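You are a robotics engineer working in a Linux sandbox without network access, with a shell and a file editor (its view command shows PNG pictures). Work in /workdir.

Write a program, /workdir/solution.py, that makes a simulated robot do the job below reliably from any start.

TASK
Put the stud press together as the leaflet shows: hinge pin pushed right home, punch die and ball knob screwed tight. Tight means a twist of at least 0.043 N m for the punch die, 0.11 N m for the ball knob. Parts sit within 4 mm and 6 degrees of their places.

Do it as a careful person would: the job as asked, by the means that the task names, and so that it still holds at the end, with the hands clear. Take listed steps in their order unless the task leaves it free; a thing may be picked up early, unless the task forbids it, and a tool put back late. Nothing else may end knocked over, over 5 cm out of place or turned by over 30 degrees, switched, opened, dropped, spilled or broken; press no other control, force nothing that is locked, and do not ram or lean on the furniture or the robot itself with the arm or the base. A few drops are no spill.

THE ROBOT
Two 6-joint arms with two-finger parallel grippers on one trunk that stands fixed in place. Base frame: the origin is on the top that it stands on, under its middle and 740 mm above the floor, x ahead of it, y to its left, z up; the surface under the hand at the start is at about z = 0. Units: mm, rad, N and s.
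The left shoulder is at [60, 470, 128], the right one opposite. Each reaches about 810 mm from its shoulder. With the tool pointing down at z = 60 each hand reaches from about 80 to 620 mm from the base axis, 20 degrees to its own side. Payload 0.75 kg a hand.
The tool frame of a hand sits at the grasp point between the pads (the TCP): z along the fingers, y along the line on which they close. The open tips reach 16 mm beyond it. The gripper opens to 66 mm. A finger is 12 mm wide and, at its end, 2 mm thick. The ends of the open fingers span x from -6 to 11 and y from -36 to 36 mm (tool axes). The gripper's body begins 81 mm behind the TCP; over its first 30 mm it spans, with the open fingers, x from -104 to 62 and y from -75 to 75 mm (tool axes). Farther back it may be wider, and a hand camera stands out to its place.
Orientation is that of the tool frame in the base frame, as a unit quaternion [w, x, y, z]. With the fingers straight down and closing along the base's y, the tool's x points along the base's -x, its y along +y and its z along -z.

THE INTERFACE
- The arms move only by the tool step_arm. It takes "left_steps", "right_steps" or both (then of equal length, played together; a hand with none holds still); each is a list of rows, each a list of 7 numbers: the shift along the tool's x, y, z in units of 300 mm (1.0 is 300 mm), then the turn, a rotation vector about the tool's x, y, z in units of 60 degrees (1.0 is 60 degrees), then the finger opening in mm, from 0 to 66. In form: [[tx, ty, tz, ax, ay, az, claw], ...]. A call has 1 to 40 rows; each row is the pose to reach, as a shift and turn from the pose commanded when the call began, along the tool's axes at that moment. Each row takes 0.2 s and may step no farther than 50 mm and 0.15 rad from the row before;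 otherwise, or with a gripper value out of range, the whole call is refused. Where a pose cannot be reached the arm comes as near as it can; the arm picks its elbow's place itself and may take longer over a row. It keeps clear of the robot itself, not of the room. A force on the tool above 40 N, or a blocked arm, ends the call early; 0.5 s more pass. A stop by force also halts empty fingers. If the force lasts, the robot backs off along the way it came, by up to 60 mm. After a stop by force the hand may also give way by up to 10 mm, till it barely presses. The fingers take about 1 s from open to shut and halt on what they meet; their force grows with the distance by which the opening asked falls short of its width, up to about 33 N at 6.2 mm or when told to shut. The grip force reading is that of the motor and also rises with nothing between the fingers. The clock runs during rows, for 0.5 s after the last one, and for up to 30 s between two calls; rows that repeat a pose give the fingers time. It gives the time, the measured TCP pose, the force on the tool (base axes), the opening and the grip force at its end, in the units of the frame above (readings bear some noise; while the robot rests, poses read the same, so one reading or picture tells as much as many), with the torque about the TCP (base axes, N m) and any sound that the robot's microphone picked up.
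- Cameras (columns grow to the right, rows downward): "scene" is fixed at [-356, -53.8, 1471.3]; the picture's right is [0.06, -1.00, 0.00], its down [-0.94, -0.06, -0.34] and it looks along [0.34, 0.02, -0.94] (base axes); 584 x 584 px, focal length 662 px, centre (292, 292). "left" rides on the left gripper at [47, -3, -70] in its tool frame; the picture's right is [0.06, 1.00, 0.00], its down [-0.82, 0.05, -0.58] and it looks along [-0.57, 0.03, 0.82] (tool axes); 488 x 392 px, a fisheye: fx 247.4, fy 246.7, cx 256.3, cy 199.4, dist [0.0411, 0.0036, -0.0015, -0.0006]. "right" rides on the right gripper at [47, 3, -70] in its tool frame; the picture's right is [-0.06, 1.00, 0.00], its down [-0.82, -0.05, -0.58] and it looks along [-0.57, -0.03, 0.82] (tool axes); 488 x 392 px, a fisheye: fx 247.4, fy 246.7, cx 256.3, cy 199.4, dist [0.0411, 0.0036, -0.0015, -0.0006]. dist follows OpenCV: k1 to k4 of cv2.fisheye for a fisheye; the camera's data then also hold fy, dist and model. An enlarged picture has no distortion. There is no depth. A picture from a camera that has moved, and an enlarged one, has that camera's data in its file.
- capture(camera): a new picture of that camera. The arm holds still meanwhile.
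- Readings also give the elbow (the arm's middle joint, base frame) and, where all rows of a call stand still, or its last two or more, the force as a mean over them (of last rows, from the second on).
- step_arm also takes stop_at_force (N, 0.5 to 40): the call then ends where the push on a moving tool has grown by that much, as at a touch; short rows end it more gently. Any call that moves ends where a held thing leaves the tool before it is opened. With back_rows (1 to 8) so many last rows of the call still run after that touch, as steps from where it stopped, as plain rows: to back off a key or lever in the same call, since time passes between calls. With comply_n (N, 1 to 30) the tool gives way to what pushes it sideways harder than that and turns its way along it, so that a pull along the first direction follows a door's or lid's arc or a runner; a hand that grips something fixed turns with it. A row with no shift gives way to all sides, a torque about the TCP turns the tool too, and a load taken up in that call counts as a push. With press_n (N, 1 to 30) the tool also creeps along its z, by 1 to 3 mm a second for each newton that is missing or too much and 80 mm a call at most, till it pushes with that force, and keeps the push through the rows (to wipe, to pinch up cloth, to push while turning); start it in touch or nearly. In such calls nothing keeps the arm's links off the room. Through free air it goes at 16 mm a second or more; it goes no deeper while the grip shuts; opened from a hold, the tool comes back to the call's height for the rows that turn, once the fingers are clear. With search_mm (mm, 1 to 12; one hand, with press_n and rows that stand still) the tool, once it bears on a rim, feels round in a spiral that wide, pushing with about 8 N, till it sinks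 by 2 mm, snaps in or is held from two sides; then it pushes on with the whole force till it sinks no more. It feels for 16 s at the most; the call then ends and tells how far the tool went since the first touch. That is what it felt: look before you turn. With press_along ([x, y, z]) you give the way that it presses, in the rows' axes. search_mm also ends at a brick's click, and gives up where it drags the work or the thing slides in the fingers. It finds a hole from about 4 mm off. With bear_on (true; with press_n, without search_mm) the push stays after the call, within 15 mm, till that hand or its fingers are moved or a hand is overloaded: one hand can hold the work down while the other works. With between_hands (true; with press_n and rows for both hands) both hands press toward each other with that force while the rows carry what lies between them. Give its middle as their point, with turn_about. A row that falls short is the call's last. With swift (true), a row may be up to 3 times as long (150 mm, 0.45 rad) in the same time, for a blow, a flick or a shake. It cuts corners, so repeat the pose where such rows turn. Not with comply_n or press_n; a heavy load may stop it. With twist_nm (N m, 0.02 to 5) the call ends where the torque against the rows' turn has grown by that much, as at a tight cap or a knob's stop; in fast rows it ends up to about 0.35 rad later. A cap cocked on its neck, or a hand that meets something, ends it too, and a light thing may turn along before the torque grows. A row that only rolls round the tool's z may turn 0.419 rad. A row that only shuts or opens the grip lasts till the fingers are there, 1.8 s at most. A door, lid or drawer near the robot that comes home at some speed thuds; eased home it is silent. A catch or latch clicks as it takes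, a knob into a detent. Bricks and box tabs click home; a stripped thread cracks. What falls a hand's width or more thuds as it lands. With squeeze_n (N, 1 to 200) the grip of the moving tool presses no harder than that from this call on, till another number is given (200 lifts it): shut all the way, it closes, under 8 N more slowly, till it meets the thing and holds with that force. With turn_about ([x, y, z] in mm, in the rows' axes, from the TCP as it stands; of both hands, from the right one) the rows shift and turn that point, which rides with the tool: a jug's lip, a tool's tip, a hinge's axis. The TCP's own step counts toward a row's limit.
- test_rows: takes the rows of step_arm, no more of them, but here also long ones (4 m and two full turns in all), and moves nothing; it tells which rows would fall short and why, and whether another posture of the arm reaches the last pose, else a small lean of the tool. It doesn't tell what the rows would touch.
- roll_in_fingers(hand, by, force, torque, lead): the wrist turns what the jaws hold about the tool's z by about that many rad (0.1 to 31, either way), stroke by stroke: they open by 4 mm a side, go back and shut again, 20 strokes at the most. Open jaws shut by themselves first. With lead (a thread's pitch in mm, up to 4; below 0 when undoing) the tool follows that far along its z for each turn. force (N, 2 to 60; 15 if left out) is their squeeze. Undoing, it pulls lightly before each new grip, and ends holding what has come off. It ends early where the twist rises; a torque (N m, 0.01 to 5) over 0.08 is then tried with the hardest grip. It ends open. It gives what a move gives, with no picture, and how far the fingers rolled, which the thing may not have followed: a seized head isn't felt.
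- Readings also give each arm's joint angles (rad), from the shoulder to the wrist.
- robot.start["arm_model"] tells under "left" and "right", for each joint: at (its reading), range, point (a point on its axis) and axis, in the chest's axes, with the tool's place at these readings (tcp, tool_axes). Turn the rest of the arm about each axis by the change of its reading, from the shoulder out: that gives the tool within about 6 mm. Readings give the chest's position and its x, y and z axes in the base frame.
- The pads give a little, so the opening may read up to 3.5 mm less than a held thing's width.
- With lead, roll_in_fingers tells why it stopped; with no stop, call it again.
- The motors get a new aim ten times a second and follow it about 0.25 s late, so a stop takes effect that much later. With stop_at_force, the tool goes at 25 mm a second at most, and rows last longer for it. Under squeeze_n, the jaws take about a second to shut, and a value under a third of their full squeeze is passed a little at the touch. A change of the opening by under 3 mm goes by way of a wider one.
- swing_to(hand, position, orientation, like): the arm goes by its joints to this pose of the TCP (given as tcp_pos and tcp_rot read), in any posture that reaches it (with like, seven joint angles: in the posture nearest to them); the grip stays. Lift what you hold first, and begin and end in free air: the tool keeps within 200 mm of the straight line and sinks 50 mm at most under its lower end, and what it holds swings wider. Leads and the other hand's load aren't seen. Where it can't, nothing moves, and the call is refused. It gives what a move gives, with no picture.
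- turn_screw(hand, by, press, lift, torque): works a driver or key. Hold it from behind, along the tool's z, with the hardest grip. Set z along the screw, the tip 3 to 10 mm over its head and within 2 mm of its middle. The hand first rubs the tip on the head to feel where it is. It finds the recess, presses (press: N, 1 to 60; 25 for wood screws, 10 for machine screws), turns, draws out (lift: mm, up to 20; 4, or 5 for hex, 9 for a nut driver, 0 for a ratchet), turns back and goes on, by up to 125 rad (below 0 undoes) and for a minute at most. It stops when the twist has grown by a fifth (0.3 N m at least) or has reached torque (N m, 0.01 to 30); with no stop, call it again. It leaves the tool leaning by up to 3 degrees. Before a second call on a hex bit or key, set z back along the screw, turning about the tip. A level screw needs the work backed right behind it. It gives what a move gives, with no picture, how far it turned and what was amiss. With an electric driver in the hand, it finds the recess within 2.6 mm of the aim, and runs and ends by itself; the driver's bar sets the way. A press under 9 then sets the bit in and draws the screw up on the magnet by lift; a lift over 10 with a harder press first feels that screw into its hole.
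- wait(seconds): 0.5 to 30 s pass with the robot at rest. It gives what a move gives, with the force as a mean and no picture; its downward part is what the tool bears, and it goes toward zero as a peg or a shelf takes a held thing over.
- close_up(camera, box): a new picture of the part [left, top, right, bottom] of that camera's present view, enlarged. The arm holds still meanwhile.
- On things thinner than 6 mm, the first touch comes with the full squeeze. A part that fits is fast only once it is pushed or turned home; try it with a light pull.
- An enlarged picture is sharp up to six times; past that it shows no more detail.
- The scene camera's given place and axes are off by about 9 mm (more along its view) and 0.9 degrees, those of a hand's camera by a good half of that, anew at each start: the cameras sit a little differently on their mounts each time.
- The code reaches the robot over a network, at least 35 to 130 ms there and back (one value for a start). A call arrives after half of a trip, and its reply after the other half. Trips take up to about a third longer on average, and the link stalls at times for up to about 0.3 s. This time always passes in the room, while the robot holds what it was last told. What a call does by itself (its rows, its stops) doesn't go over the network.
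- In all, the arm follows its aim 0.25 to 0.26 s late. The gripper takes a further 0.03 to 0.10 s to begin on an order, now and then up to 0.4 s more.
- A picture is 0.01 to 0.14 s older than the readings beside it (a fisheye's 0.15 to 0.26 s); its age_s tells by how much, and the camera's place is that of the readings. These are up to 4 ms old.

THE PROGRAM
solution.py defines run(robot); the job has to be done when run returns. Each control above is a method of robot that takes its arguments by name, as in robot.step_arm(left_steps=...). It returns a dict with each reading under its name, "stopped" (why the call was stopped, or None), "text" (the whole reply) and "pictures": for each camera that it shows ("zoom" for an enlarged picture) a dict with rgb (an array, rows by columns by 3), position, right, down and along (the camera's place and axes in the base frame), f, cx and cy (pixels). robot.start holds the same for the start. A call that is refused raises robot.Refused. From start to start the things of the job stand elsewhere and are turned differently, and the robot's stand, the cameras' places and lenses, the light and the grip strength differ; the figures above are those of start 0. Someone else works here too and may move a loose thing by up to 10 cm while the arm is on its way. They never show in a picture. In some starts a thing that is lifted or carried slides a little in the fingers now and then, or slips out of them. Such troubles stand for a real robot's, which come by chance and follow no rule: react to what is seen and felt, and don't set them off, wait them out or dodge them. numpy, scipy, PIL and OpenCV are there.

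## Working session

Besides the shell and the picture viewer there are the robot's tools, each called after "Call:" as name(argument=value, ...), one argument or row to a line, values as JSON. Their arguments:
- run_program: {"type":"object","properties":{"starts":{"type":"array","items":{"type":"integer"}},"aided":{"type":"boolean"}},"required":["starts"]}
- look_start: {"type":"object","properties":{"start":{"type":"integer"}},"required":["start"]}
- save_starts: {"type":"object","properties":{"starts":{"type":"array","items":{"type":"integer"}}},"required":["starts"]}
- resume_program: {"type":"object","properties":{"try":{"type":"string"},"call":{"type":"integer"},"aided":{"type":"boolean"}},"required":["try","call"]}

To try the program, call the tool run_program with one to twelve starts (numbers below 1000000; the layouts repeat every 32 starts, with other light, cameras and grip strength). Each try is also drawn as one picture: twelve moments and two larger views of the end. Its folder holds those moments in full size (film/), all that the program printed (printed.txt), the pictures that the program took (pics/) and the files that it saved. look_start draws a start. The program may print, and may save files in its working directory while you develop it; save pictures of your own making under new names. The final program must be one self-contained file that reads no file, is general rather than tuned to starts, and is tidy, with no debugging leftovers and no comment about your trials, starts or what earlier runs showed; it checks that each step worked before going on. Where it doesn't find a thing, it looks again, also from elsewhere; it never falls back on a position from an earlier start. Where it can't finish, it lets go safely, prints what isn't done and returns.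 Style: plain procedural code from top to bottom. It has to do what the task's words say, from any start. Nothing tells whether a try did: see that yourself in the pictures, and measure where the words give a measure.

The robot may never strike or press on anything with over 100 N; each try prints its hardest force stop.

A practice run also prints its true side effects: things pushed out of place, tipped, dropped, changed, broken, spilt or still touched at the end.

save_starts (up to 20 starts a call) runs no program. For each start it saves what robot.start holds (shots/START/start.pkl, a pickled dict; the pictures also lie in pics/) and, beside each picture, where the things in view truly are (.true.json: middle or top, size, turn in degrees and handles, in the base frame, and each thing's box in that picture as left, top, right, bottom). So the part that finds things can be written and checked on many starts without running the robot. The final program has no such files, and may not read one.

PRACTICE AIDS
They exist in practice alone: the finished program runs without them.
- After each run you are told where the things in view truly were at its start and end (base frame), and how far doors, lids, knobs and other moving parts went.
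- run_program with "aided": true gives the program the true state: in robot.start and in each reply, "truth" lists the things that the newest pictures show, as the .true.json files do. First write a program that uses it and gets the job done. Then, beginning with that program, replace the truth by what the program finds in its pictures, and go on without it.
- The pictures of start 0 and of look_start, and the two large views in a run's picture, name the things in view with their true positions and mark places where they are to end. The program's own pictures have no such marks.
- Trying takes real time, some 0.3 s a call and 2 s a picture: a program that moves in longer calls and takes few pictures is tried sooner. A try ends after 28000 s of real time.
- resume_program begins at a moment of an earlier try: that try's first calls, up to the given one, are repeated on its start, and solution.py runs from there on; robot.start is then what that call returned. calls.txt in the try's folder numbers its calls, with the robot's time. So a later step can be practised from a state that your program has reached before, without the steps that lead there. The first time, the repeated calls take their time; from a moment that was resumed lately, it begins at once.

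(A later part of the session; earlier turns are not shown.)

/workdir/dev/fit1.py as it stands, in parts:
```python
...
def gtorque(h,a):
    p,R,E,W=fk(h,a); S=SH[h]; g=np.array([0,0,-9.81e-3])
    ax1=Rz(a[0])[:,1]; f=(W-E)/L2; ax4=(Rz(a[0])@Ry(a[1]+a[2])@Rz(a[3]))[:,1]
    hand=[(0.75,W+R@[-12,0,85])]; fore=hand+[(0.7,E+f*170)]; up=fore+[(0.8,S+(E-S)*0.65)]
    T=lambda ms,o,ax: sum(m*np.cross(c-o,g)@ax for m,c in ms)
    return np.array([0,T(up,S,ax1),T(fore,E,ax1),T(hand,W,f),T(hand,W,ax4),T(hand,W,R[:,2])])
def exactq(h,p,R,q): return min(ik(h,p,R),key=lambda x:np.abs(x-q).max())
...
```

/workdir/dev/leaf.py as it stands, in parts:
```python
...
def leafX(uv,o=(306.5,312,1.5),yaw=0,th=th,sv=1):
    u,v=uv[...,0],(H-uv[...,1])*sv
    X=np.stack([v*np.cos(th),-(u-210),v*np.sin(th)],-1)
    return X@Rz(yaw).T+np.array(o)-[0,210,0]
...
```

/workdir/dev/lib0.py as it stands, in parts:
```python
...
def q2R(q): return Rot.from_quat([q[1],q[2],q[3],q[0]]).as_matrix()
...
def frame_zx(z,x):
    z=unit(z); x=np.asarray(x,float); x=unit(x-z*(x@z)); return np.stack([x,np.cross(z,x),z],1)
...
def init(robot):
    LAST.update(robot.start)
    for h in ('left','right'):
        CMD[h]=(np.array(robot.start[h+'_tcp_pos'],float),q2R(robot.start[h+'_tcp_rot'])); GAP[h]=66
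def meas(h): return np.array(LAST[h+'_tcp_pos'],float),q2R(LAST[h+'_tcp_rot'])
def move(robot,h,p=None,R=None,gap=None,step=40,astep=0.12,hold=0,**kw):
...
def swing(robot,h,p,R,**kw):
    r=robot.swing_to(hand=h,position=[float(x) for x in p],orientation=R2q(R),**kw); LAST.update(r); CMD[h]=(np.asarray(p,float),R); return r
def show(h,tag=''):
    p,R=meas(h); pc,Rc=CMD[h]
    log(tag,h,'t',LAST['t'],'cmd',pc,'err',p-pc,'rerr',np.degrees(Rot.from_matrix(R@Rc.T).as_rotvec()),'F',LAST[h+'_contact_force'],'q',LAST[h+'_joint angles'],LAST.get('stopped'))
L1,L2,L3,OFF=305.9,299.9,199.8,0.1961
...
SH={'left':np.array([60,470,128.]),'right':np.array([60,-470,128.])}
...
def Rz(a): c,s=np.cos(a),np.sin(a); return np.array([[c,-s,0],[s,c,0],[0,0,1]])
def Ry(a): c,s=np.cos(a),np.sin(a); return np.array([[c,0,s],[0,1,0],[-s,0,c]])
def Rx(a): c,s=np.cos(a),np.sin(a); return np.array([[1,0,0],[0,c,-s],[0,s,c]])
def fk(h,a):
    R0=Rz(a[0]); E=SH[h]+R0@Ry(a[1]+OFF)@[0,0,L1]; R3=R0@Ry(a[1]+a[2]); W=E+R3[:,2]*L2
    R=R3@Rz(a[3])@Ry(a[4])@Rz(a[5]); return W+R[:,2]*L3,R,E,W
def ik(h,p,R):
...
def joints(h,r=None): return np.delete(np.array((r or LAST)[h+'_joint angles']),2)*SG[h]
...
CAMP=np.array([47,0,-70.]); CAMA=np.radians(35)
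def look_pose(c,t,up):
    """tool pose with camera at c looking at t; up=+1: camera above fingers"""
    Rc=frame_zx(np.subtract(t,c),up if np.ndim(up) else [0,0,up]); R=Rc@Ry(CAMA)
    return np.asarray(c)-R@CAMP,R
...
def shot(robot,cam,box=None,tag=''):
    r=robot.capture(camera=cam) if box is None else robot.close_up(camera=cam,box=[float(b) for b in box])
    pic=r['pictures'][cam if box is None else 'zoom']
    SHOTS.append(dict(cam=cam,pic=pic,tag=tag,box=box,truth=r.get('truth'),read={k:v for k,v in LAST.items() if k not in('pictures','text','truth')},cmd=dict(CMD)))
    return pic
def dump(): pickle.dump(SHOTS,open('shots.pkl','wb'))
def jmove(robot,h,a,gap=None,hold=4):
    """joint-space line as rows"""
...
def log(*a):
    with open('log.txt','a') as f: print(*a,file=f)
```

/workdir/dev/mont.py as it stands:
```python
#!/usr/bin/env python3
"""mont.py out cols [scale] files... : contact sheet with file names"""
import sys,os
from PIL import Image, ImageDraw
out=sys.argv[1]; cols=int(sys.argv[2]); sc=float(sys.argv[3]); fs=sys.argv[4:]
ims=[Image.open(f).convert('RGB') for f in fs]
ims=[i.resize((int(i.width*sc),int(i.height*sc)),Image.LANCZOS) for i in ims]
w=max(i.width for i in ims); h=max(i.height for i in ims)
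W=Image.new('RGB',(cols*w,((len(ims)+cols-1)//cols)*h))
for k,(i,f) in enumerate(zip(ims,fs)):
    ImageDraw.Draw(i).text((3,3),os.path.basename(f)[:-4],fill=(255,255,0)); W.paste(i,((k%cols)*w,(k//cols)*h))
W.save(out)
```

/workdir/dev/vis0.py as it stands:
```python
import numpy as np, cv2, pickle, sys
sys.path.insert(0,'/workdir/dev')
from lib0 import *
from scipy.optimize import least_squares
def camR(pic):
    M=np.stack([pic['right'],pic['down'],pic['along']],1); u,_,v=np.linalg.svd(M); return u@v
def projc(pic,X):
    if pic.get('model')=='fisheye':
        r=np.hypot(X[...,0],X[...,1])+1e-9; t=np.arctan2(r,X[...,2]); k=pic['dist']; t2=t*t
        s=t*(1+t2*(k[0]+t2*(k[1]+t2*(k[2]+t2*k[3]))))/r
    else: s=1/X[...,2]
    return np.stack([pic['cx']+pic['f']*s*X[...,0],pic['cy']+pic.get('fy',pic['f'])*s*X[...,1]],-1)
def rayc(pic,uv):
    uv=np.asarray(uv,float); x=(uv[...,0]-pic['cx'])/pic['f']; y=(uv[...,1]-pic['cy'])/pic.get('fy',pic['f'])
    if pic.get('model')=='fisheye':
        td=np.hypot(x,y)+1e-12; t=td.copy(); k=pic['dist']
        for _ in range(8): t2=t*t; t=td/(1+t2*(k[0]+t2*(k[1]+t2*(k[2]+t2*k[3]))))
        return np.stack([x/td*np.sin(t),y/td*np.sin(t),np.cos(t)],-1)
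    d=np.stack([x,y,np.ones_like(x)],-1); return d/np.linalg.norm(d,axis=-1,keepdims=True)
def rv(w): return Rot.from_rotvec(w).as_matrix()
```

```bash
cd /workdir/dev; python3 leaf.py 005_start0 005_start32 > /tmp/o.txt; head -75 /tmp/o.txt
```

```text
005_start0
l 160 0.27 q [-0.82 -0.42  1.63 -0.13  1.72  0.28] dTCP [-16.2   5.1 -18.1] dW [-0.8  0.6 -1.4] tool [ 1.2 -0.4  1.1]
l 171 0.28 q [-0.8  -0.34  1.61 -0.14  1.58  0.65] dTCP [-16.4   5.4 -17.2] dW [-0.9  0.6 -1.2] tool [ 1.  -0.9  0.9]
l 126 0.36 q [-0.9  -0.19  1.7  -0.06  1.39  0.59] dTCP [-13.8   6.6 -15.5] dW [-0.6  0.8 -0.5] tool [ 0.9 -0.5  0.2]
l 126 0.33 q [-0.78 -0.35  2.   -0.16  1.2   0.52] dTCP [-10.9   2.6 -14.3] dW [-0.8  1.  -0.3] tool [ 1.2 -0.5 -0.1]
l 72 0.28 q [-0.94 -0.24  1.95 -0.11  1.02  0.81] dTCP [ -9.7   6.3 -16. ] dW [-0.6  0.8  0. ] tool [ 0.6 -0.6 -0.4]
l 89 0.24 q [-1.19 -0.48  1.9   0.04  1.41  0.43] dTCP [-13.7  10.8 -22.9] dW [ 0.1  0.4 -0.7] tool [ 0.6 -0.1  0.6]
l 123 0.38 q [-1.23 -0.3   1.87  0.06  1.39 -0.34] dTCP [ -9.7   8.1 -18.2] dW [ 0.5  1.2 -0.3] tool [0.6 1.1 0.2]
l 124 0.34 q [-1.24 -0.28  1.86  0.05  1.4  -0.34] dTCP [ -9.5   8.2 -18.6] dW [ 0.5  1.2 -0.3] tool [0.7 1.1 0.2]
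l 121 0.35 q [-1.24 -0.29  1.85  0.05  1.4  -0.35] dTCP [-10.2   7.9 -18.1] dW [ 0.6  1.1 -0.3] tool [0.5 1.2 0.2]
l 154 0.33 q [-1.09 -0.18  1.8   0.11  1.37 -0.35] dTCP [ -8.9   6.2 -16.8] dW [-0.   1.2 -0.1] tool [0.9 0.9 0. ]
l 145 0.31 q [-1.31 -0.03  1.35  0.01  1.85 -0.7 ] dTCP [-11.9  11.  -19.7] dW [ 0.5  0.8 -1.1] tool [0.  0.9 1.1]
l 110 0.35 q [-1.36 -0.01  1.27  0.01  1.91 -0.56] dTCP [-14.    8.8 -18.9] dW [ 1.2  0.6 -0.7] tool [-0.4  1.2  0.7]
l 111 0.25 q [-1.02 -0.08  1.36 -0.01  1.82  0.55] dTCP [-17.5  10.9 -16.5] dW [-0.2  0.4 -0.9] tool [ 0.5 -0.2  0.9]
l 102 0.22 q [-1.   -0.02  1.24  0.06  1.98  1.23] dTCP [-15.6  14.1 -15.3] dW [-0.4  0.6 -1. ] tool [ 0.2 -0.6  1. ]
l 133 0.25 q [-1.19 -0.18  1.64  0.27  1.03  2.02] dTCP [ -5.4  11.5 -18.4] dW [0.4 0.4 0.2] tool [ 0.5 -0.4 -0.1]
l 159 0.23 q [-1.26 -0.14  1.55  0.72  1.58  2.51] dTCP [ -4.6  15.5 -15.9] dW [0.2 0.6 0.7] tool [ 0.2 -0.9 -0.3]
l 160 0.22 q [-1.26 -0.12  1.55  0.72  1.58  2.53] dTCP [ -4.4  15.7 -15.7] dW [0.3 0.7 0.8] tool [ 0.2 -1.  -0.3]
l 172 0.22 q [-1.26 -0.14  1.54  0.71  1.57  2.51] dTCP [ -4.9  15.2 -16. ] dW [0.2 0.6 0.7] tool [ 0.2 -0.9 -0.3]
l 190 0.35 q [-1.38 -0.23  1.98  1.32  0.72  2.52] dTCP [  6.3  12.3 -12.4] dW [-0.  -0.6  2.2] tool [ 1.8 -1.4 -0.3]
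l 187 0.3 q [-1.65 -0.35  1.98  1.05  1.07  1.67] dTCP [  4.3  15.9 -22.2] dW [ 0.8 -0.3  1.6] tool [ 1.8  0.  -0. ]
l 175 0.24 q [-2.47 -0.67  2.65  1.45  1.61  0.58] dTCP [ 17.8  14.7 -20.6] dW [ 1.2 -1.2  2.4] tool [2.2 1.3 1.4]
l 101 0.26 q [-0.99 -0.46  2.4  -0.18  0.65  0.34] dTCP [ -5.1   3.  -15.7] dW [-0.1  1.1  0.3] tool [ 0.8  0.3 -0.8]
l 182 0.3 q [-1.42 -0.46  2.18  0.28  1.11 -1.14] dTCP [ -2.7   8.8 -19.2] dW [0.9 1.2 0.3] tool [-0.6  1.4 -0.3]
l 147 0.34 q [-1.41 -0.43  2.11  0.29  1.26 -1.37] dTCP [ -3.    8.6 -19.1] dW [0.9 1.3 0.3] tool [-0.8  1.3 -0.2]
l 180 0.25 q [-1.02 -0.47  1.89 -0.1   0.86 -2.17] dTCP [ -6.5   3.5 -14.6] dW [-0.4  0.4 -0.7] tool [-0.5  0.7  0.1]
l 180 0.24 q [-1.02 -0.47  1.89 -0.11  0.87 -2.18] dTCP [ -6.4   3.5 -14.5] dW [-0.3  0.4 -0.7] tool [-0.5  0.7  0.1]
l 188 0.26 q [-1.02 -0.48  1.88 -0.11  0.86 -2.17] dTCP [ -7.    3.4 -14.2] dW [-0.4  0.3 -0.8] tool [-0.4  0.8  0.2]
l 158 0.27 q [-0.86 -0.32  1.83 -0.06  0.9  -2.68] dTCP [ -4.1   5.  -12.5] dW [-0.8  0.4 -0.3] tool [-0.6  0.6 -0.3]
l 98 0.17 q [-0.45 -0.49  2.01 -0.95  1.28 -2.58] dTCP [-7.2  1.8 -8.8] dW [-2.5 -0.6 -1.4] tool [-2.2  1.2  1.4]
l 179 0.22 q [-0.32 -0.91  2.34 -0.95  1.1  -2.32] dTCP [ -3.   -0.1 -10.2] dW [-2.5 -0.9 -1.8] tool [-2.3  2.1  0.9]
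l 133 0.19 q [-0.06 -0.67  2.38 -1.28  1.41 -2.2 ] dTCP [-1.8 -0.3 -5.4] dW [-3.2 -1.7 -1.1] tool [-2.6  2.1  1.8]
l 135 0.23 q [-0.53 -0.71  2.33 -1.1   0.77 -2.73] dTCP [ -3.    1.4 -10.1] dW [-2.4 -0.5 -1.3] tool [-2.7  0.7  0.2]
l 207 0.25 q [-0.26 -1.    2.56 -1.37  0.81 -0.88] dTCP [-1.   0.2 -2. ] dW [-2.9 -1.7 -1.7] tool [1.3 3.5 0.3]
l 162 0.24 q [-0.12 -0.69  2.63 -1.68  1.15 -0.85] dTCP [3.7 1.7 1.8] dW [-3.4 -2.2 -0.6] tool [0.8 3.8 1.1]
l 159 0.23 q [-0.11 -0.68  2.65 -1.68  1.16 -0.85] dTCP [3.7 1.7 2. ] dW [-3.4 -2.2 -0.5] tool [0.8 3.9 1.1]
l 162 0.25 q [-0.12 -0.69  2.63 -1.68  1.15 -0.86] dTCP [3.4 1.9 1.8] dW [-3.4 -2.2 -0.6] tool [0.8 3.9 1.1]
r 114 0.19 q [ 1.3  -0.25  1.54 -0.07  1.72 -0.07] dTCP [ -8.4   4.6 -23.4] dW [-0.3  1.7  2.7] tool [-1.9  0.5 -2.5]
r 124 0.2 q [ 1.25 -0.17  1.42 -0.06  1.68 -0.1 ] dTCP [ -8.6   4.5 -22.2] dW [-0.2  1.5  2.8] tool [-2.   0.3 -2.5]
r 147 0.18 q [ 1.21 -0.05  1.48 -0.04  1.61 -0.05] dTCP [ -5.7   4.7 -20.2] dW [0.1 2.  2.3] tool [-2.1  0.4 -2.1]
r 149 0.21 q [ 1.15 -0.09  1.66 -0.03  1.38 -0.06] dTCP [ -3.7   5.5 -18.7] dW [0.2 1.8 1.8] tool [-2.1  0.4 -1.5]
r 126 0.18 q [ 1.39 -0.36  1.85 -0.17  1.33  0.24] dTCP [ -2.7   4.4 -22.3] dW [-0.9  1.3  1.9] tool [-1.4  1.2 -1.6]
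r 135 0.19 q [ 1.43 -0.35  1.75 -0.22  1.33  0.38] dTCP [ -2.4   3.7 -23. ] dW [-1.1  0.9  2.1] tool [-1.2  1.3 -1.8]
r 130 0.22 q [ 1.42 -0.53  1.83 -0.17  1.49  0.29] dTCP [ -5.3   4.5 -23.5] dW [-1.   1.1  2.5] tool [-1.5  1.2 -2.1]
r 129 0.2 q [ 1.42 -0.53  1.85 -0.16  1.49  0.29] dTCP [ -5.1   4.2 -23.6] dW [-0.9  1.2  2.4] tool [-1.5  1.2 -2.1]
r 132 0.2 q [ 1.41 -0.54  1.83 -0.17  1.49  0.29] dTCP [ -5.8   4.5 -23.7] dW [-0.9  1.   2.5] tool [-1.4  1.2 -2.2]
r 150 0.2 q [ 1.48 -0.43  1.57 -0.17  1.78  0.46] dTCP [ -6.8   2.2 -25.2] dW [-1.   1.2  3. ] tool [-1.2  1.4 -2.8]
r 132 0.22 q [ 1.19 -0.42  1.68 -0.08  1.48  0.76] dTCP [ -3.8   2.8 -21.6] dW [0.1 0.8 2.6] tool [-1.3  1.3 -2.1]
r 156 0.22 q [ 1.31 -0.32  2.18 -0.24  0.8   0.78] dTCP [  6.8   2.4 -17.9] dW [-0.9  0.8  0.4] tool [ 0.   1.2 -0.3]
r 73 0.23 q [ 1.26 -0.29  1.92 -0.12  1.11 -0.42] dTCP [ -6.    5.  -19.6] dW [-0.7  1.2  1.3] tool [-1.7  0.2 -0.9]
fail
r 97 0.24 q [ 0.74 -0.53  1.95  0.25  1.36 -0.71] dTCP [ -9.9  12.8 -14.9] dW [1.7 0.4 2.6] tool [-1.7 -1.7 -2.1]
r 120 0.25 q [ 0.73 -0.32  1.96  0.21  1.18 -0.74] dTCP [ -6.8  11.9 -12.6] dW [1.6 0.8 1.9] tool [-1.7 -1.6 -1.3]
r 120 0.25 q [ 0.73 -0.31  1.98  0.2   1.18 -0.74] dTCP [ -6.8  12.1 -13.3] dW [1.8 0.9 1.8] tool [-1.7 -1.7 -1.2]
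r 119 0.23 q [ 0.72 -0.32  1.96  0.2   1.18 -0.75] dTCP [ -6.9  11.7 -12.8] dW [1.6 0.8 1.8] tool [-1.6 -1.6 -1.2]
r 96 0.25 q [ 0.66 -0.26  1.56  0.24  1.68 -0.81] dTCP [-13.5  10.5 -13.9] dW [2.1 0.7 3. ] tool [-1.6 -1.9 -2.7]
r 99 0.2 q [ 0.55 -0.35  1.83  0.34  1.54 -2.06] dTCP [-18.3   9.2 -11.8] dW [2.4 0.1 2.4] tool [ 1.4 -1.9 -2.4]
r 110 0.2 q [ 0.63 -0.37  1.97  0.37  1.35 -1.81] dTCP [-14.9  10.9 -11. ] dW [2.2 0.3 2.1] tool [ 0.7 -2.2 -1.9]
r 111 0.2 q [ 0.69 -0.37  2.3   0.71  0.91 -1.99] dTCP [-7.9 13.5 -6.2] dW [ 2.3 -0.4  1.2] tool [ 1.1 -1.9 -1.3]
r 112 0.24 q [ 0.52 -0.55  2.61  1.08  0.69 -1.39] dTCP [ 5.  15.2 -1.1] dW [ 2.8 -1.5  0.8] tool [-0.6 -3.1 -1.1]
r 136 0.2 q [ 0.64 -0.54  2.47  2.08  0.62  0.48] dTCP [ 5.7  2.9 -4.9] dW [ 3.1 -3.4 -1.2] tool [-3.1  3.1 -1.9]
r 117 0.16 q [ 0.52 -0.38  2.5   1.71  1.13  1.37] dTCP [ 0.8  7.7 -5.1] dW [ 4.  -3.4 -1.5] tool [-0.5  4.2 -3.5]
r 117 0.16 q [ 0.52 -0.36  2.51  1.71  1.14  1.37] dTCP [ 1.   7.7 -4.8] dW [ 4.  -3.4 -1.7] tool [-0.6  4.2 -3.5]
r 114 0.17 q [ 0.51 -0.38  2.49  1.71  1.13  1.36] dTCP [ 0.5  7.5 -4.9] dW [ 4.  -3.5 -1.6] tool [-0.6  4.2 -3.5]
r 118 0.17 q [ 0.43 -0.57  2.51  1.64  1.12  1.72] dTCP [-4.4  7.3 -5.2] dW [ 3.7 -3.7 -1. ] tool [ 0.7  4.  -3.5]
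r 80 0.15 q [ 0.5  -0.77  2.35  1.43  1.02  2.  ] dTCP [-10.5   7.4 -10.1] dW [ 3.2 -3.4  0.4] tool [ 1.2  3.2 -3.2]
r 139 0.21 q [ 0.85 -0.56  2.22  0.13  1.15 -0.16] dTCP [ -2.9  11.5 -16.1] dW [1.4 1.2 1.8] tool [-2.2 -0.4 -1.1]
r 167 0.19 q [ 1.59 -0.53  2.21 -1.31  0.74 -1.06] dTCP [  5.8  -0.3 -27.5] dW [-1.9 -0.9 -2.8] tool [-3.1  1.2 -1.1]
r 95 0.19 q [ 1.87 -0.5   2.56 -1.04  0.82  1.34] dTCP [ 15.8   1.4 -17.4] dW [-2.5 -1.1 -1.6] tool [ 2.3  1.9 -0.8]
r 140 0.25 q [1.19 0.56 0.54 0.   2.1  0.13] dTCP [ -3.8  -0.3 -18.7] dW [0.3 1.8 3.3] tool [-1.6  0.6 -3.4]
r 76 0.19 q [ 1.11  0.2   0.98  0.01  1.96 -0.88] dTCP [-14.5   1.4 -17.6] dW [0.1 1.8 3. ] tool [-1.6 -0.9 -3. ]
r 72 0.23 q [ 1.11  0.2   0.98  0.01  1.96 -0.89] dTCP [-14.4   1.3 -17.8] dW [0.2 1.8 2.9] tool [-1.6 -0.9 -2.9]
r 74 0.2 q [ 1.1   0.18  0.97  0.01  1.95 -0.9 ] dTCP [-15.1   1.5 -17.8] dW [0.1 1.6 3. ] tool [-1.5 -0.9 -2.9]
005_start32
l 147 0.3 q [-1.31 -0.03  1.34  0.    1.85 -0.7 ] dTCP [ -6.9   7.1 -12. ] dW [ 0.8 -0.4 -0.7] tool [-0.9  0.1  0.7]
```

```bash
cd /workdir; cat > dev/fit2.py <<'EOF'
from leaf import *
from fit1 import gtorque, exactq
def prep(D):
    for d in D:
        d['qe']=exactq(d['h'],d['p'],d['Rt'],d['q']); d['tau']=gtorque(d['h'],d['qe'])
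        d['cm']=d['Rt'].T@(d['c0']-d['p']); d['Rm']=d['Rt'].T@d['R0']
def fit(D,use,verbose=True):
    arm=dict(off=[.05]*6,k=[.03]*6,b=[.02]*6,cp=[5]*3,cr=[.01]*3,len=[2]*2,gain=[.02]*6,bp=[3]*3,br=[.01]*2,s1=[.02]*6,c1=[.02]*6,tw=[.01]*4)
    sig=dict(lp=[1.,1,1],lr=[.005,.01],sv=[.01]); sig={k:v for k,v in sig.items()}
    for h in 'lr': sig.update({h+'_'+k:v for k,v in arm.items()})
    names=[n for n in sig if n.split('_')[-1] in use]; s=np.concatenate([sig[n] for n in names])
    def unpack(x):
        P={n:np.zeros(len(sig[n])) for n in sig}; i=0
        for n in names: P[n]=x[i:i+len(sig[n])]*sig[n]; i+=len(sig[n])
        return P
    def campose(PP,d):
        h=d['h']; P={k[2:]:v for k,v in PP.items() if k[:2]==h[0]+'_'}; q0=d['qe']
        q=q0+P['off']+P['k']*d['tau']+P['b']*np.tanh(d['tau']/0.03)+P['gain']*q0+P['s1']*np.sin(q0)+P['c1']*np.cos(q0)
        R0=Rx(P['br'][0])@Ry(P['br'][1])@Rz(q[0])@Rx(P['tw'][0]); R1=R0@Ry(q[1]+OFF); E=SH[h]+P['bp']+R1[:,2]*(L1+P['len'][0])
        R3=R1@Rx(P['tw'][1])@Ry(q[2]-OFF); W=E+R3[:,2]*(L2+P['len'][1]); R=R3@Rz(q[3])@Rx(P['tw'][2])@Ry(q[4])@Rx(P['tw'][3])@Rz(q[5]); p=W+R[:,2]*L3
        return p+R@(d['cm']+P['cp']),R@rv(P['cr'])@d['Rm'],p,R
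    def res(x):
        P=unpack(x); out=[]
        for d in D:
            c,R,_,_=campose(P,d)
            X=leafX(d['a'][::6],np.array((306.5,312,1.5))+P['lp'],P['lr'][0],th+P['lr'][1],1+P['sv'][0])
            out.append((projc(d['pic'],(X-c)@R)-d['px'][::6]).ravel())
        return np.concatenate(out+[x*0.5])
    r=least_squares(res,np.zeros(len(s)),max_nfev=7); P=unpack(r.x)
    print(use,'rms px',np.sqrt(np.mean(r.fun[:-len(s)]**2)).round(3))
    if verbose:
      for n in names: print('   ',n,np.round(P[n]*(57.3 if n.split('_')[-1] in('off','k','b','cr','lr','gain','br','s1','c1','tw') else 1),2))
if __name__=='__main__':
  for run in sys.argv[1:]:
    D=pickle.load(open(f'/workdir/runs/{run}/leaf.pkl','rb')); print(run); prep(D)
    base=['off','cp','cr','lp','lr','sv']
    fit(D,base); fit(D,base+['k']); 
    for e in (['b'],['gain'],['len','bp','br','tw'],['s1','c1']): fit(D,base+['k']+e,False)
EOF
cd dev; time python3 fit2.py 005_start0 > /tmp/a.txt & cd /workdir/dev; python3 fit2.py 005_start32 > /tmp/b.txt; wait; cat /tmp/a.txt /tmp/b.txt
```

```text
005_start0
['off', 'cp', 'cr', 'lp', 'lr', 'sv'] rms px 0.359
    lp [-2.96 -1.96  3.86]
    lr [ 0.46 -1.73]
    sv [0.01]
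    l_off [ 1.13 -0.43  0.29 -2.54  1.62  0.23]
    l_cp [ 0.76 -4.22  6.02]
    l_cr [-0.02  0.19  0.23]
    r_off [-1.36  0.07 -0.19  3.32  1.81 -3.58]
    r_cp [-5.42 -0.63  7.6 ]
    r_cr [-0.4  -0.12  0.56]
['off', 'cp', 'cr', 'lp', 'lr', 'sv', 'k'] rms px 0.323
    lp [-3.88 -2.19  4.  ]
    lr [ 0.42 -1.69]
    sv [0.01]
    l_off [ 1.01 -0.56  0.96 -2.55  1.6   0.3 ]
    l_k [ 0.    0.03 -0.17 -0.06  0.07  0.3 ]
    l_cp [ 0.68 -4.51  5.66]
    l_cr [-0.04  0.19  0.13]
    r_off [-1.3  -0.32  0.18  3.33  1.75 -3.39]
    r_k [-0.    0.04 -0.05  0.16  0.09 -1.15]
    r_cp [-5.51 -0.85  7.73]
    r_cr [-0.42 -0.08  0.35]
['off', 'cp', 'cr', 'lp', 'lr', 'sv', 'k', 'b'] rms px 0.3
['off', 'cp', 'cr', 'lp', 'lr', 'sv', 'k', 'gain'] rms px 0.286
['off', 'cp', 'cr', 'lp', 'lr', 'sv', 'k', 'len', 'bp', 'br', 'tw'] rms px 0.239
['off', 'cp', 'cr', 'lp', 'lr', 'sv', 'k', 's1', 'c1'] rms px 0.246
005_start32
['off', 'cp', 'cr', 'lp', 'lr', 'sv'] rms px 0.426
    lp [-2.6  -1.52  3.63]
    lr [ 0.59 -1.82]
    sv [0.01]
    l_off [ 1.3  -0.39  0.23 -2.51  1.65  0.24]
    l_cp [-4.77 -5.36 -2.29]
    l_cr [-0.75 -0.29 -0.07]
    r_off [-1.54  0.18 -0.26  3.27  1.87 -3.05]
    r_cp [ 1.95 -0.73 -0.39]
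    r_cr [ 0.38 -0.3   0.16]
['off', 'cp', 'cr', 'lp', 'lr', 'sv', 'k'] rms px 0.37
    lp [-4.28 -2.    3.75]
    lr [ 0.47 -1.76]
    sv [0.01]
    l_off [ 1.08 -0.63  0.83 -2.51  1.6   0.14]
    l_k [ 0.    0.05 -0.13 -0.03  0.07  0.1 ]
    l_cp [-4.84 -5.52 -2.69]
    l_cr [-0.78 -0.29 -0.01]
    r_off [-1.42 -0.48  0.48  3.3   1.75 -2.96]
    r_k [ 0.    0.07 -0.1   0.18  0.1  -0.72]
    r_cp [ 1.83 -1.02 -0.23]
    r_cr [ 0.33 -0.23  0.08]
['off', 'cp', 'cr', 'lp', 'lr', 'sv', 'k', 'b'] rms px 0.35
['off', 'cp', 'cr', 'lp', 'lr', 'sv', 'k', 'gain'] rms px 0.318
['off', 'cp', 'cr', 'lp', 'lr', 'sv', 'k', 'len', 'bp', 'br', 'tw'] rms px 0.259
['off', 'cp', 'cr', 'lp', 'lr', 'sv', 'k', 's1', 'c1'] rms px 0.276
real	0m28.803s
user	0m28.453s
sys	0m0.112s
```

```bash
cd /workdir
cat dev/lib0.py > solution.py; cat >> solution.py <<'EOF'
import cv2
def camR(pic): return np.stack([pic['right'],pic['down'],pic['along']],1)
def view(robot,h,c,t,up,zooms=(),roll=0,off=0):
    p,R=look_pose(np.array(c,float),np.array(t,float),up); R=R@Rz(roll)@Ry(off); p=np.array(c)-R@CAMP
    so=[a for a in ik(h,p,R)]
    if not so: print('no ik',c); return
    a=min(so,key=lambda x:np.abs(x-joints(h)).sum()); log(a,fk(h,a)[2])
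    r=jmove(robot,h,a); show(h)
    if r['stopped']: print(c,r['stopped'])
    shot(robot,h)
    for z in zooms: shot(robot,h,z)
def run(robot):
    init(robot)
    h='right'; home=joints(h)
    Z=[[146,20,366,200]]
    view(robot,h,[170,-260,330],[172,24,0],-1,Z)
    view(robot,h,[150,-230,150],[172,24,60],-1,[[126,10,386,220]],off=0.0)
    view(robot,h,[150,-200,110],[172,24,200],-1,[[126,0,386,200],[200,0,320,100]],off=0.0)
    view(robot,h,[150,-230,200],[172,24,200],-1,[[126,10,386,220]],off=0.0)
    view(robot,h,[60,-170,260],[190,24,200],-1,[[126,10,386,220]],off=0.0)
    view(robot,h,[150,-170,330],[260,-170,0],[-1,0,0],[[126,10,386,220]],off=0.0)
    jmove(robot,h,home)
    h='left'; home=joints(h)
    view(robot,h,[140,40,400],[300,20,0],[-1,0,0],[[176,40,336,170]],off=0.0)
    view(robot,h,[200,220,230],[172,24,200],-1,[[126,10,386,220]],off=0.0)
    view(robot,h,[100,200,200],[200,24,160],-1,[[126,10,386,220]],off=0.0)
    view(robot,h,[120,200,140],[-11,99,90],-1,[[186,20,326,170]],off=0.0)
    jmove(robot,h,home)
    swing(robot,'left',[220,110,340],frame_zx([0,-1,0],[0,0,-1]))
    swing(robot,'right',[220,-110,340],frame_zx([0,1,-0.4],[0,0,-1])); move(robot,'right',hold=3)
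    shot(robot,'right'); shot(robot,'right',[166,60,346,240])
    swing(robot,'left',[280,60,380],frame_zx([1,-0.05,0],[0,0,-1])); move(robot,'left',hold=3)
    shot(robot,'right'); shot(robot,'right',[106,40,366,260])
    dump()
EOF
python3 - <<'EOF'
import sys; sys.path.insert(0,'/workdir/dev')
from lib0 import *
for h,c,t,up in [('right',[170,-260,330],[172,24,0],-1),('right',[150,-230,150],[172,24,60],-1),('right',[150,-200,110],[172,24,200],-1),('right',[150,-230,200],[172,24,200],-1),('right',[60,-170,260],[190,24,200],-1),('right',[150,-170,330],[260,-170,0],[-1,0,0]),('left',[140,40,400],[300,20,0],[-1,0,0]),('left',[200,220,230],[172,24,200],-1),('left',[100,200,200],[200,24,160],-1),('left',[120,200,140],[-11,99,90],-1)]:
    p,R=look_pose(np.array(c,float),np.array(t,float),up); print(c,p,[(a,fk(h,a)[2].round()) for a in ik(h,p,R)])
EOF
```

```text
[170, -260, 330] [ 170.38 -206.26  265.03] [(array([ 1.15, -0.3 ,  1.76,  0.04,  1.58, -0.42]), array([  47., -498.,  432.]))]
[150, -230, 150] [ 156.81 -151.35  120.38] [(array([ 1.17, -0.33,  2.42,  0.4 ,  0.49, -0.62]), array([  44., -507.,  431.])), (array([ 1.17, -0.33,  2.42, -2.74, -0.49,  2.53]), array([  44., -507.,  431.]))]
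[150, -200, 110] [ 157.71 -121.49  139.77] [(array([ 1.1 , -0.18,  2.72,  2.63,  0.8 , -2.85]), array([  63., -465.,  434.])), (array([ 1.1 , -0.18,  2.72, -0.52, -0.8 ,  0.29]), array([  63., -465.,  434.]))]
[150, -230, 200] [ 157.27 -146.02  198.35] [(array([ 1.09, -0.53,  2.45,  0.85,  0.43, -1.03]), array([  14., -559.,  417.])), (array([ 1.09, -0.53,  2.45, -2.29, -0.43,  2.11]), array([  14., -559.,  417.]))]
[60, -170, 260] [ 105.22 -102.51  237.42] [(array([ 1.68, -0.31,  2.03, -0.55,  0.92,  0.92]), array([  64., -506.,  432.])), (array([ 1.68, -0.31,  2.03,  2.59, -0.92, -2.22]), array([  64., -506.,  432.]))]
[150, -170, 330] [ 175.09 -170.    249.51] [(array([ 1.05, -0.04,  1.58,  0.25,  1.75,  1.08]), array([  83., -430.,  430.])), (array([ 1.05, -0.04,  1.58, -2.89, -1.75, -2.06]), array([  83., -430.,  430.]))]
[140, 40, 400] [169.74  36.06 321.2 ] [(array([-1.22,  0.48,  0.57, -0.27,  2.11, -1.35]), array([126., 290., 367.]))]
[200, 220, 230] [188.25 137.74 215.74] [(array([-0.9 , -0.36,  2.19, -0.77,  0.85,  1.19]), array([ 29., 509., 430.])), (array([-0.9 , -0.36,  2.19,  2.37, -0.85, -1.95]), array([ 29., 509., 430.]))]
[100, 200, 200] [140.7  128.37 182.04] [(array([-1.52, -0.4 ,  2.31,  0.58,  0.6 , -0.84]), array([ 57., 530., 428.])), (array([-1.52, -0.4 ,  2.31, -2.56, -0.6 ,  2.3 ]), array([ 57., 530., 428.]))]
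[120, 200, 140] [ 56.47 151.02 114.03] [(array([-1.2 , -0.17,  2.31, -0.81,  0.96,  1.75]), array([ 63., 461., 434.])), (array([-1.2 , -0.17,  2.31,  2.33, -0.96, -1.39]), array([ 63., 461., 434.]))]
```

```bash
cd /workdir; sed -i 's/view(robot,h,\[150,-200,110\],\[172,24,200\],-1,\[\[126,0,386,200\],\[200,0,320,100\]\],off=0.0)/view(robot,h,[130,-200,110],[172,24,90],-1,[[126,60,386,320],[200,100,320,220]],off=0.0)/' solution.py; grep -c "130,-200,110" solution.py
```

```text
1
```

Call:
run_program(
  starts=[0],
)

```text
start 0: the program ran to its end; ended at 58 s after 42 calls; force stops 0; side effects: none; picture: runs/006_start0/film.png
truly, at the start (base frame, mm): stud press frame middle [172.0, 24.0, 105.0], turned -98.0 degrees; cup die middle [100.0, 295.0, 46.0], turned -90.0 degrees; return spring middle [100.0, 225.0, 61.0], turned -90.0 degrees; ram middle [-11.0, 99.0, 48.0], turned 8.0 degrees; press lever middle [138.0, -178.0, 23.0], turned -77.0 degrees; hinge pin middle [160.0, 144.0, 7.0], turned 156.0 degrees; punch die middle [44.0, 302.0, 21.0], turned -42.0 degrees; ball knob middle [-62.0, -168.0, 15.0], turned 93.0 degrees; die tray middle [115.0, 260.0, 29.0], turned -90.0 degrees; stud press leaflet middle [403.0, 102.0, 133.0], turned -90.0 degrees
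truly, at the end (base frame, mm): stud press frame middle [172.0, 24.0, 105.0], turned -98.0 degrees; cup die middle [100.0, 295.0, 46.0], turned -90.0 degrees; return spring middle [100.0, 225.0, 61.0], turned -90.0 degrees; ram middle [-11.0, 99.0, 48.0], turned 8.0 degrees; press lever middle [138.0, -178.0, 23.0], turned -77.0 degrees; hinge pin middle [160.0, 144.0, 7.0], turned 156.0 degrees; punch die middle [44.0, 302.0, 21.0], turned -42.0 degrees; ball knob middle [-62.0, -168.0, 15.0], turned 93.0 degrees; stud press leaflet middle [403.0, 102.0, 133.0], turned -90.0 degrees; lever tray middle [127.0, -170.0, 9.0], turned -95.0 degrees; die tray middle [115.0, 260.0, 29.0], turned -90.0 degrees
```

```bash
cd /workdir/runs/006_start0; ls pics | grep png | tr '\n' ' '; python3 /workdir/dev/mont.py /tmp/m.png 4 1 $(ls pics/*_zoom.png); cat pics/$(ls pics | grep zoom.json | head -1)
```

```text
000_left.png 000_right.png 000_scene.png 002_right.png 003_zoom.png 006_right.png 007_zoom.png 009_right.png 010_zoom.png 011_zoom.png 014_right.png 015_zoom.png 017_right.png 018_zoom.png 021_right.png 022_zoom.png 026_left.png 027_zoom.png 029_left.png 030_zoom.png 033_left.png 034_zoom.png 036_left.png 037_zoom.png 044_right.png 045_zoom.png 048_right.png 049_zoom.png {"position": [165.7, -261.8, 330.6], "right": [-0.9971, 0.0762, -0.0081], "down": [0.0526, 0.757, 0.6513], "along": [0.0556, 0.649, -0.7588], "f": 429.4, "cx": 244.5, "cy": 442.8, "age_s": 0.244}
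```

View /tmp/m.png

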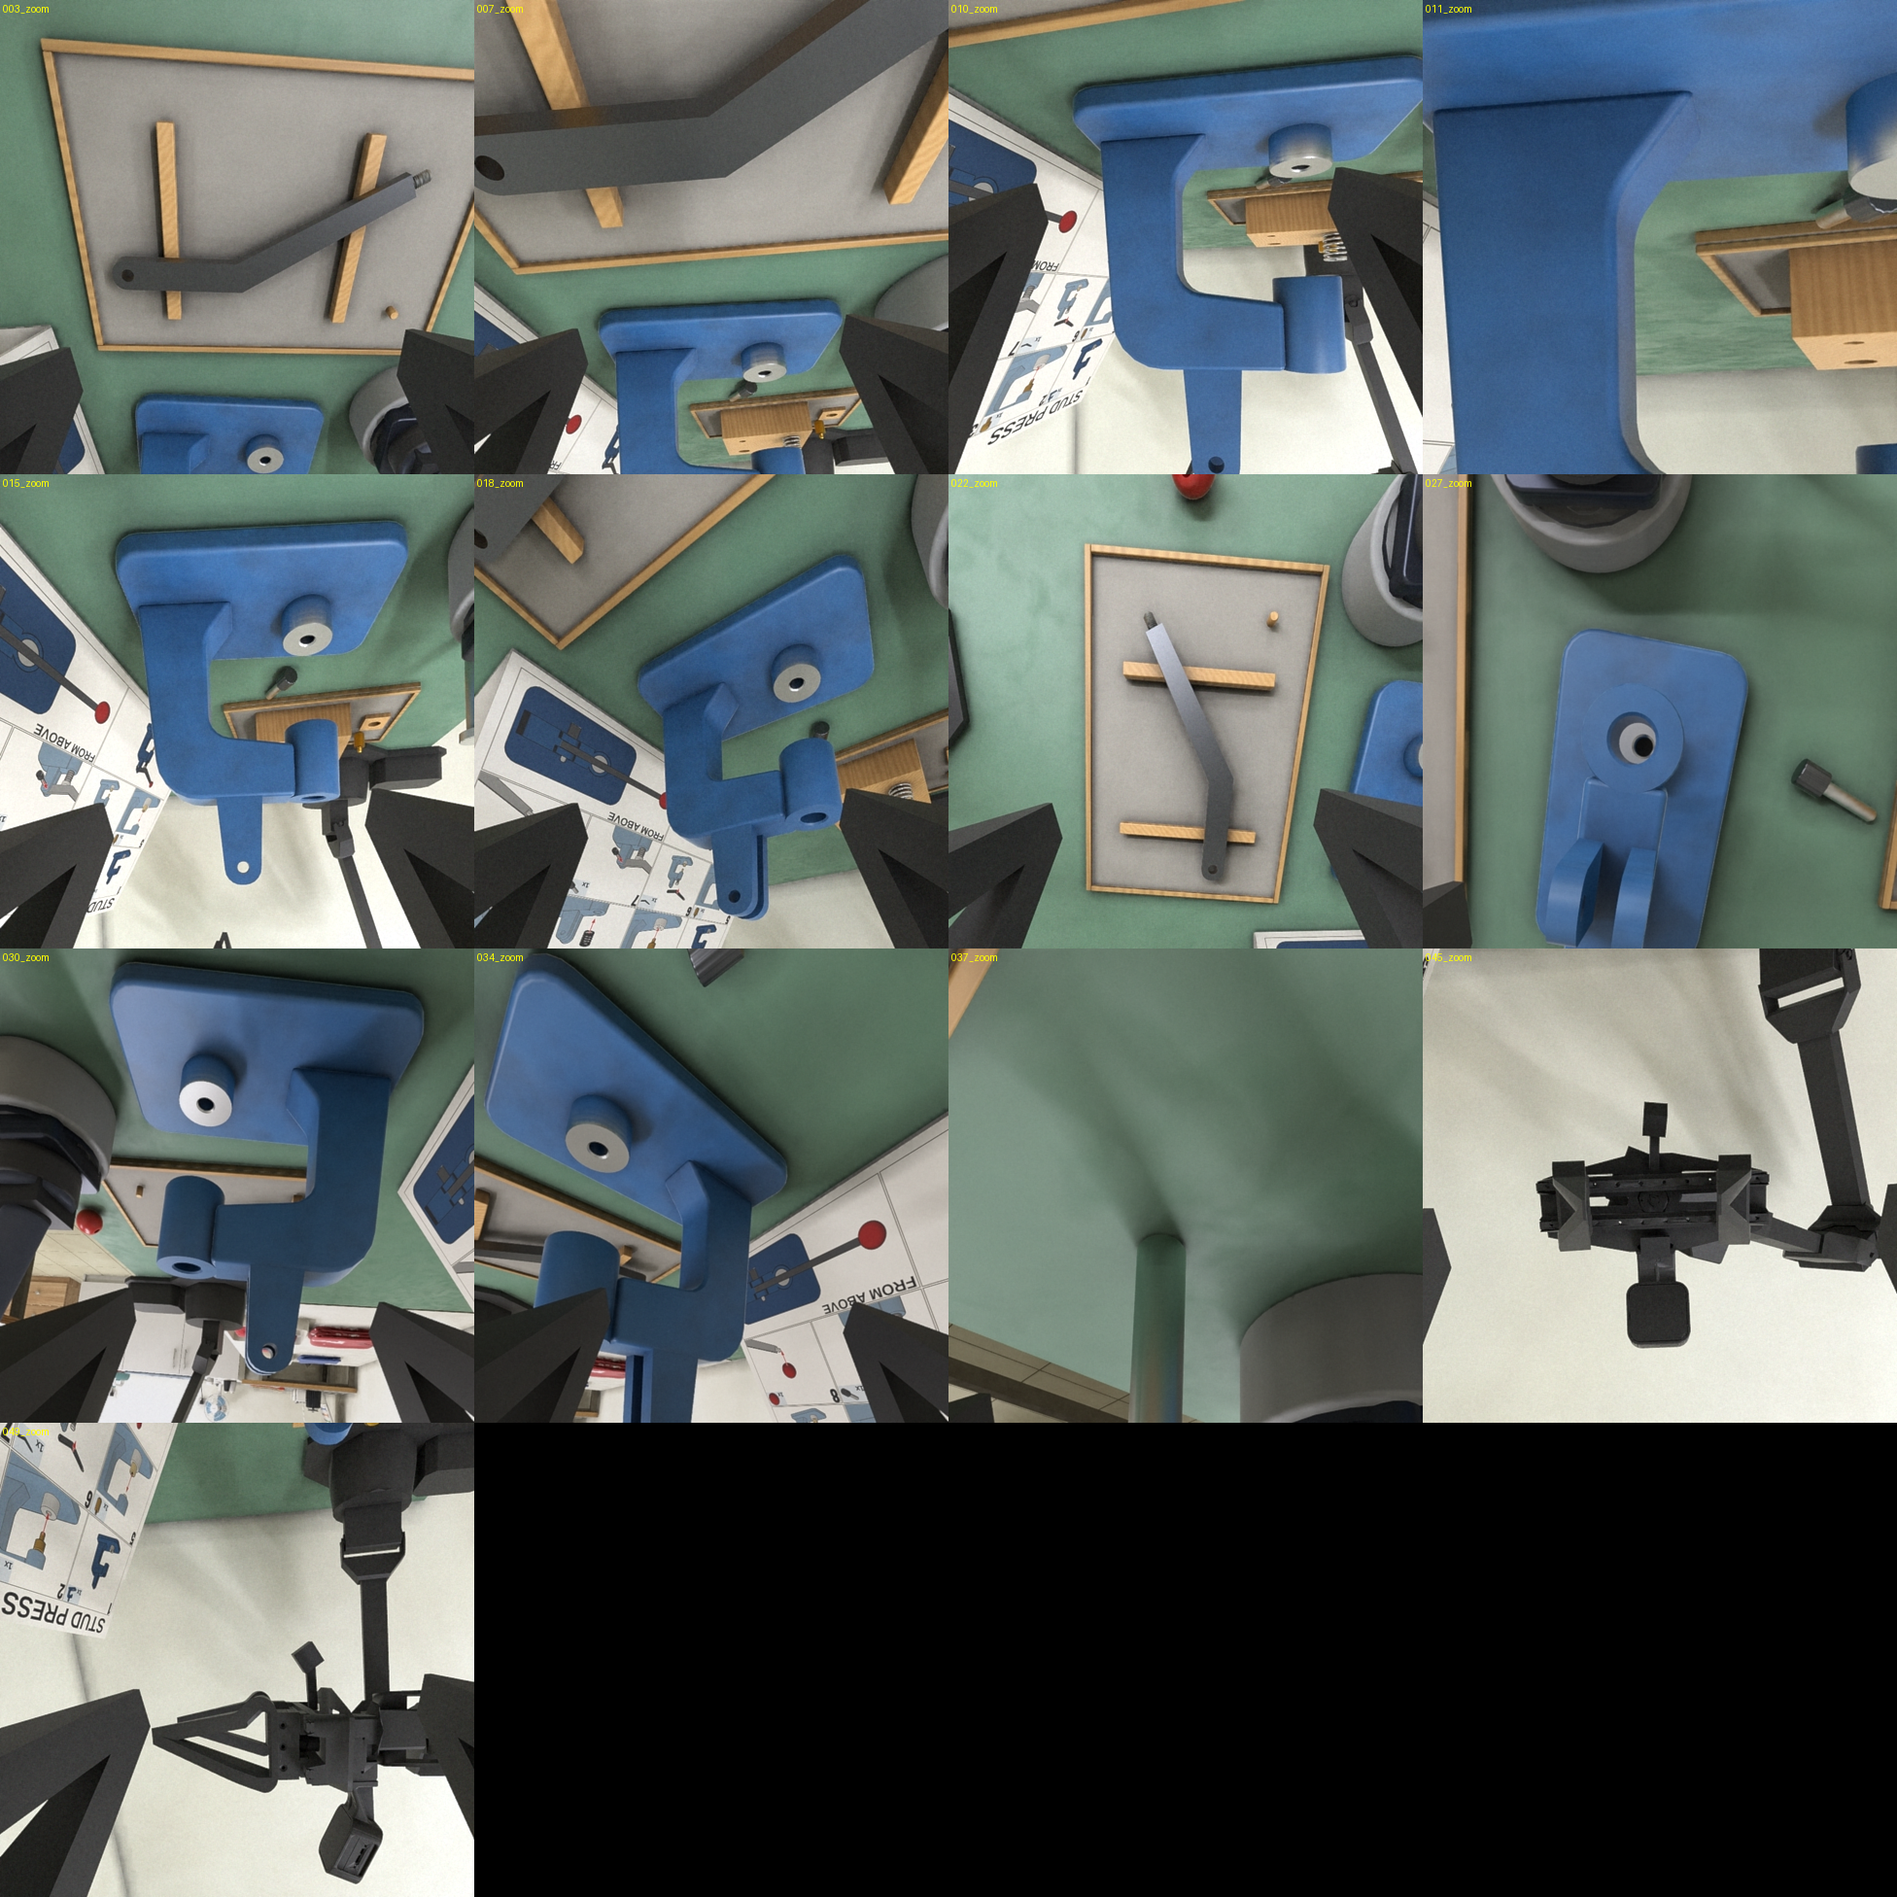

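```bash
cd /workdir; cat > dev/rect0.py <<'EOF'
from vis0 import *
from fit1 import exactq
CAL={'left':dict(off=np.radians([1.13,-0.43,0.29,-2.54,1.62,0.23]),cp=np.array([0.76,-4.22,6.02]),cr=np.radians([-0.02,0.19,0.23])),
     'right':dict(off=np.radians([-1.36,0.07,-0.19,3.32,1.81,-3.58]),cp=np.array([-5.42,-0.63,7.6]),cr=np.radians([-0.4,-0.12,0.56]))}
def campose(s):
    h=s['cam']; pic=s['pic']; r=s['read']; p=np.array(r[h+'_tcp_pos']); Rt=q2R(r[h+'_tcp_rot']); q=exactq(h,p,Rt,joints(h,r)); P=CAL[h]
    cm=Rt.T@(pic['position']-p); Rm=Rt.T@camR(pic); p,R,_,_=fk(h,q+P['off'])
    return p+R@(cm+P['cp']),R@rv(P['cr'])@Rm
def rect(pic,c,R,O,U,V,ur,vr,sc=4,grid=10):
    u=np.arange(ur[0],ur[1],1/sc); v=np.arange(vr[1],vr[0],-1/sc); uu,vv=np.meshgrid(u,v)
    X=np.array(O)+uu[...,None]*np.array(U)+vv[...,None]*np.array(V)
    m=projc(pic,(X-c)@R).astype(np.float32); im=cv2.remap(pic['rgb'][...,::-1].copy(),m[...,0],m[...,1],cv2.INTER_CUBIC)
    o=im.copy()
    for g in range(int(np.ceil(ur[0]/grid))*grid,int(ur[1]),grid):
        x=int((g-ur[0])*sc); cv2.line(o,(x,0),(x,9999),(0,255,255),1)
        if g%(2*grid)==0: cv2.putText(im,str(g),(x+2,12),0,0.4,(0,0,255),1); cv2.putText(o,str(g),(x+2,12),0,0.4,(0,0,255),1)
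    for g in range(int(np.ceil(vr[0]/grid))*grid,int(vr[1]),grid):
        y=int((vr[1]-g)*sc); cv2.line(o,(0,y),(9999,y),(0,255,255),1)
        if g%(2*grid)==0: cv2.putText(im,str(g),(2,y-2),0,0.4,(0,0,255),1); cv2.putText(o,str(g),(2,y-2),0,0.4,(0,0,255),1)
    return cv2.addWeighted(im,0.75,o,0.25,0)
if __name__=='__main__':
    S=pickle.load(open('/workdir/runs/006_start0/shots.pkl','rb')); Z=[s for s in S if s['box'] is not None]
    a=np.radians(172); F=np.array([np.cos(a),np.sin(a),0]); L=np.array([-F[1],F[0],0]); O=np.array([172,24,0.]); up=[0,0,1]
    ims=[rect(Z[k]['pic'],*campose(Z[k]),O+L*d,F,up,(-100,100),(-10,220)) for k,d in ((2,16),(4,14))]
    cv2.imwrite('/tmp/m.png',np.hstack(ims))
    ims=[rect(Z[7]['pic'],*campose(Z[7]),O+[0,0,z],F,L,(-100,100),(-60,60)) for z in (15,150)]
    a=np.radians(-77-90); F=np.array([np.cos(a),np.sin(a),0]); L=np.array([-F[1],F[0],0]); O=np.array([138,-178,28.])
    ims2=[rect(Z[k]['pic'],*campose(Z[k]),O,F,L,(-130,130),(-45,45),sc=1600/260) for k in (0,)]
    cv2.imwrite('/tmp/m2.png',np.vstack([np.hstack(ims)]+[i[:,:1600] for i in ims2]))
    for s in Z: print(s['box'],s['pic']['f'],s['pic']['cx'],s['pic']['cy'])
    print({k:v for k,v in S[0]['pic'].items() if k!='rgb'})
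EOF
cd dev; python3 rect0.py
```

```text
[146, 20, 366, 200] 429.4 244.5 442.8
[126, 10, 386, 220] 343.4 244.5 406.5
[126, 60, 386, 320] 382.1 244.5 264.7
[200, 100, 320, 220] 940.4 228.1 406.7
[126, 10, 386, 220] 343.4 244.5 406.5
[126, 10, 386, 220] 343.4 244.5 406.5
[126, 10, 386, 220] 343.4 244.5 406.5
[176, 40, 336, 170] 637.3 244.8 525.7
[126, 10, 386, 220] 343.4 244.5 406.5
[126, 10, 386, 220] 343.4 244.5 406.5
[186, 20, 326, 170] 634.7 244.9 563.9
[166, 60, 346, 240] 581.2 244.7 383.3
[106, 40, 366, 260] 364.8 289.8 346.7
{'position': array([ 165.7, -261.8,  330.7]), 'right': array([-1.  ,  0.08, -0.01]), 'down': array([0.05, 0.76, 0.65]), 'along': array([ 0.06,  0.65, -0.76]), 'f': 247.4, 'cx': 256.3, 'cy': 199.4, 'fy': 246.7, 'dist': array([ 0.04,  0.  , -0.  , -0.  ]), 'model': 'fisheye', 'age_s': 0.251}
```

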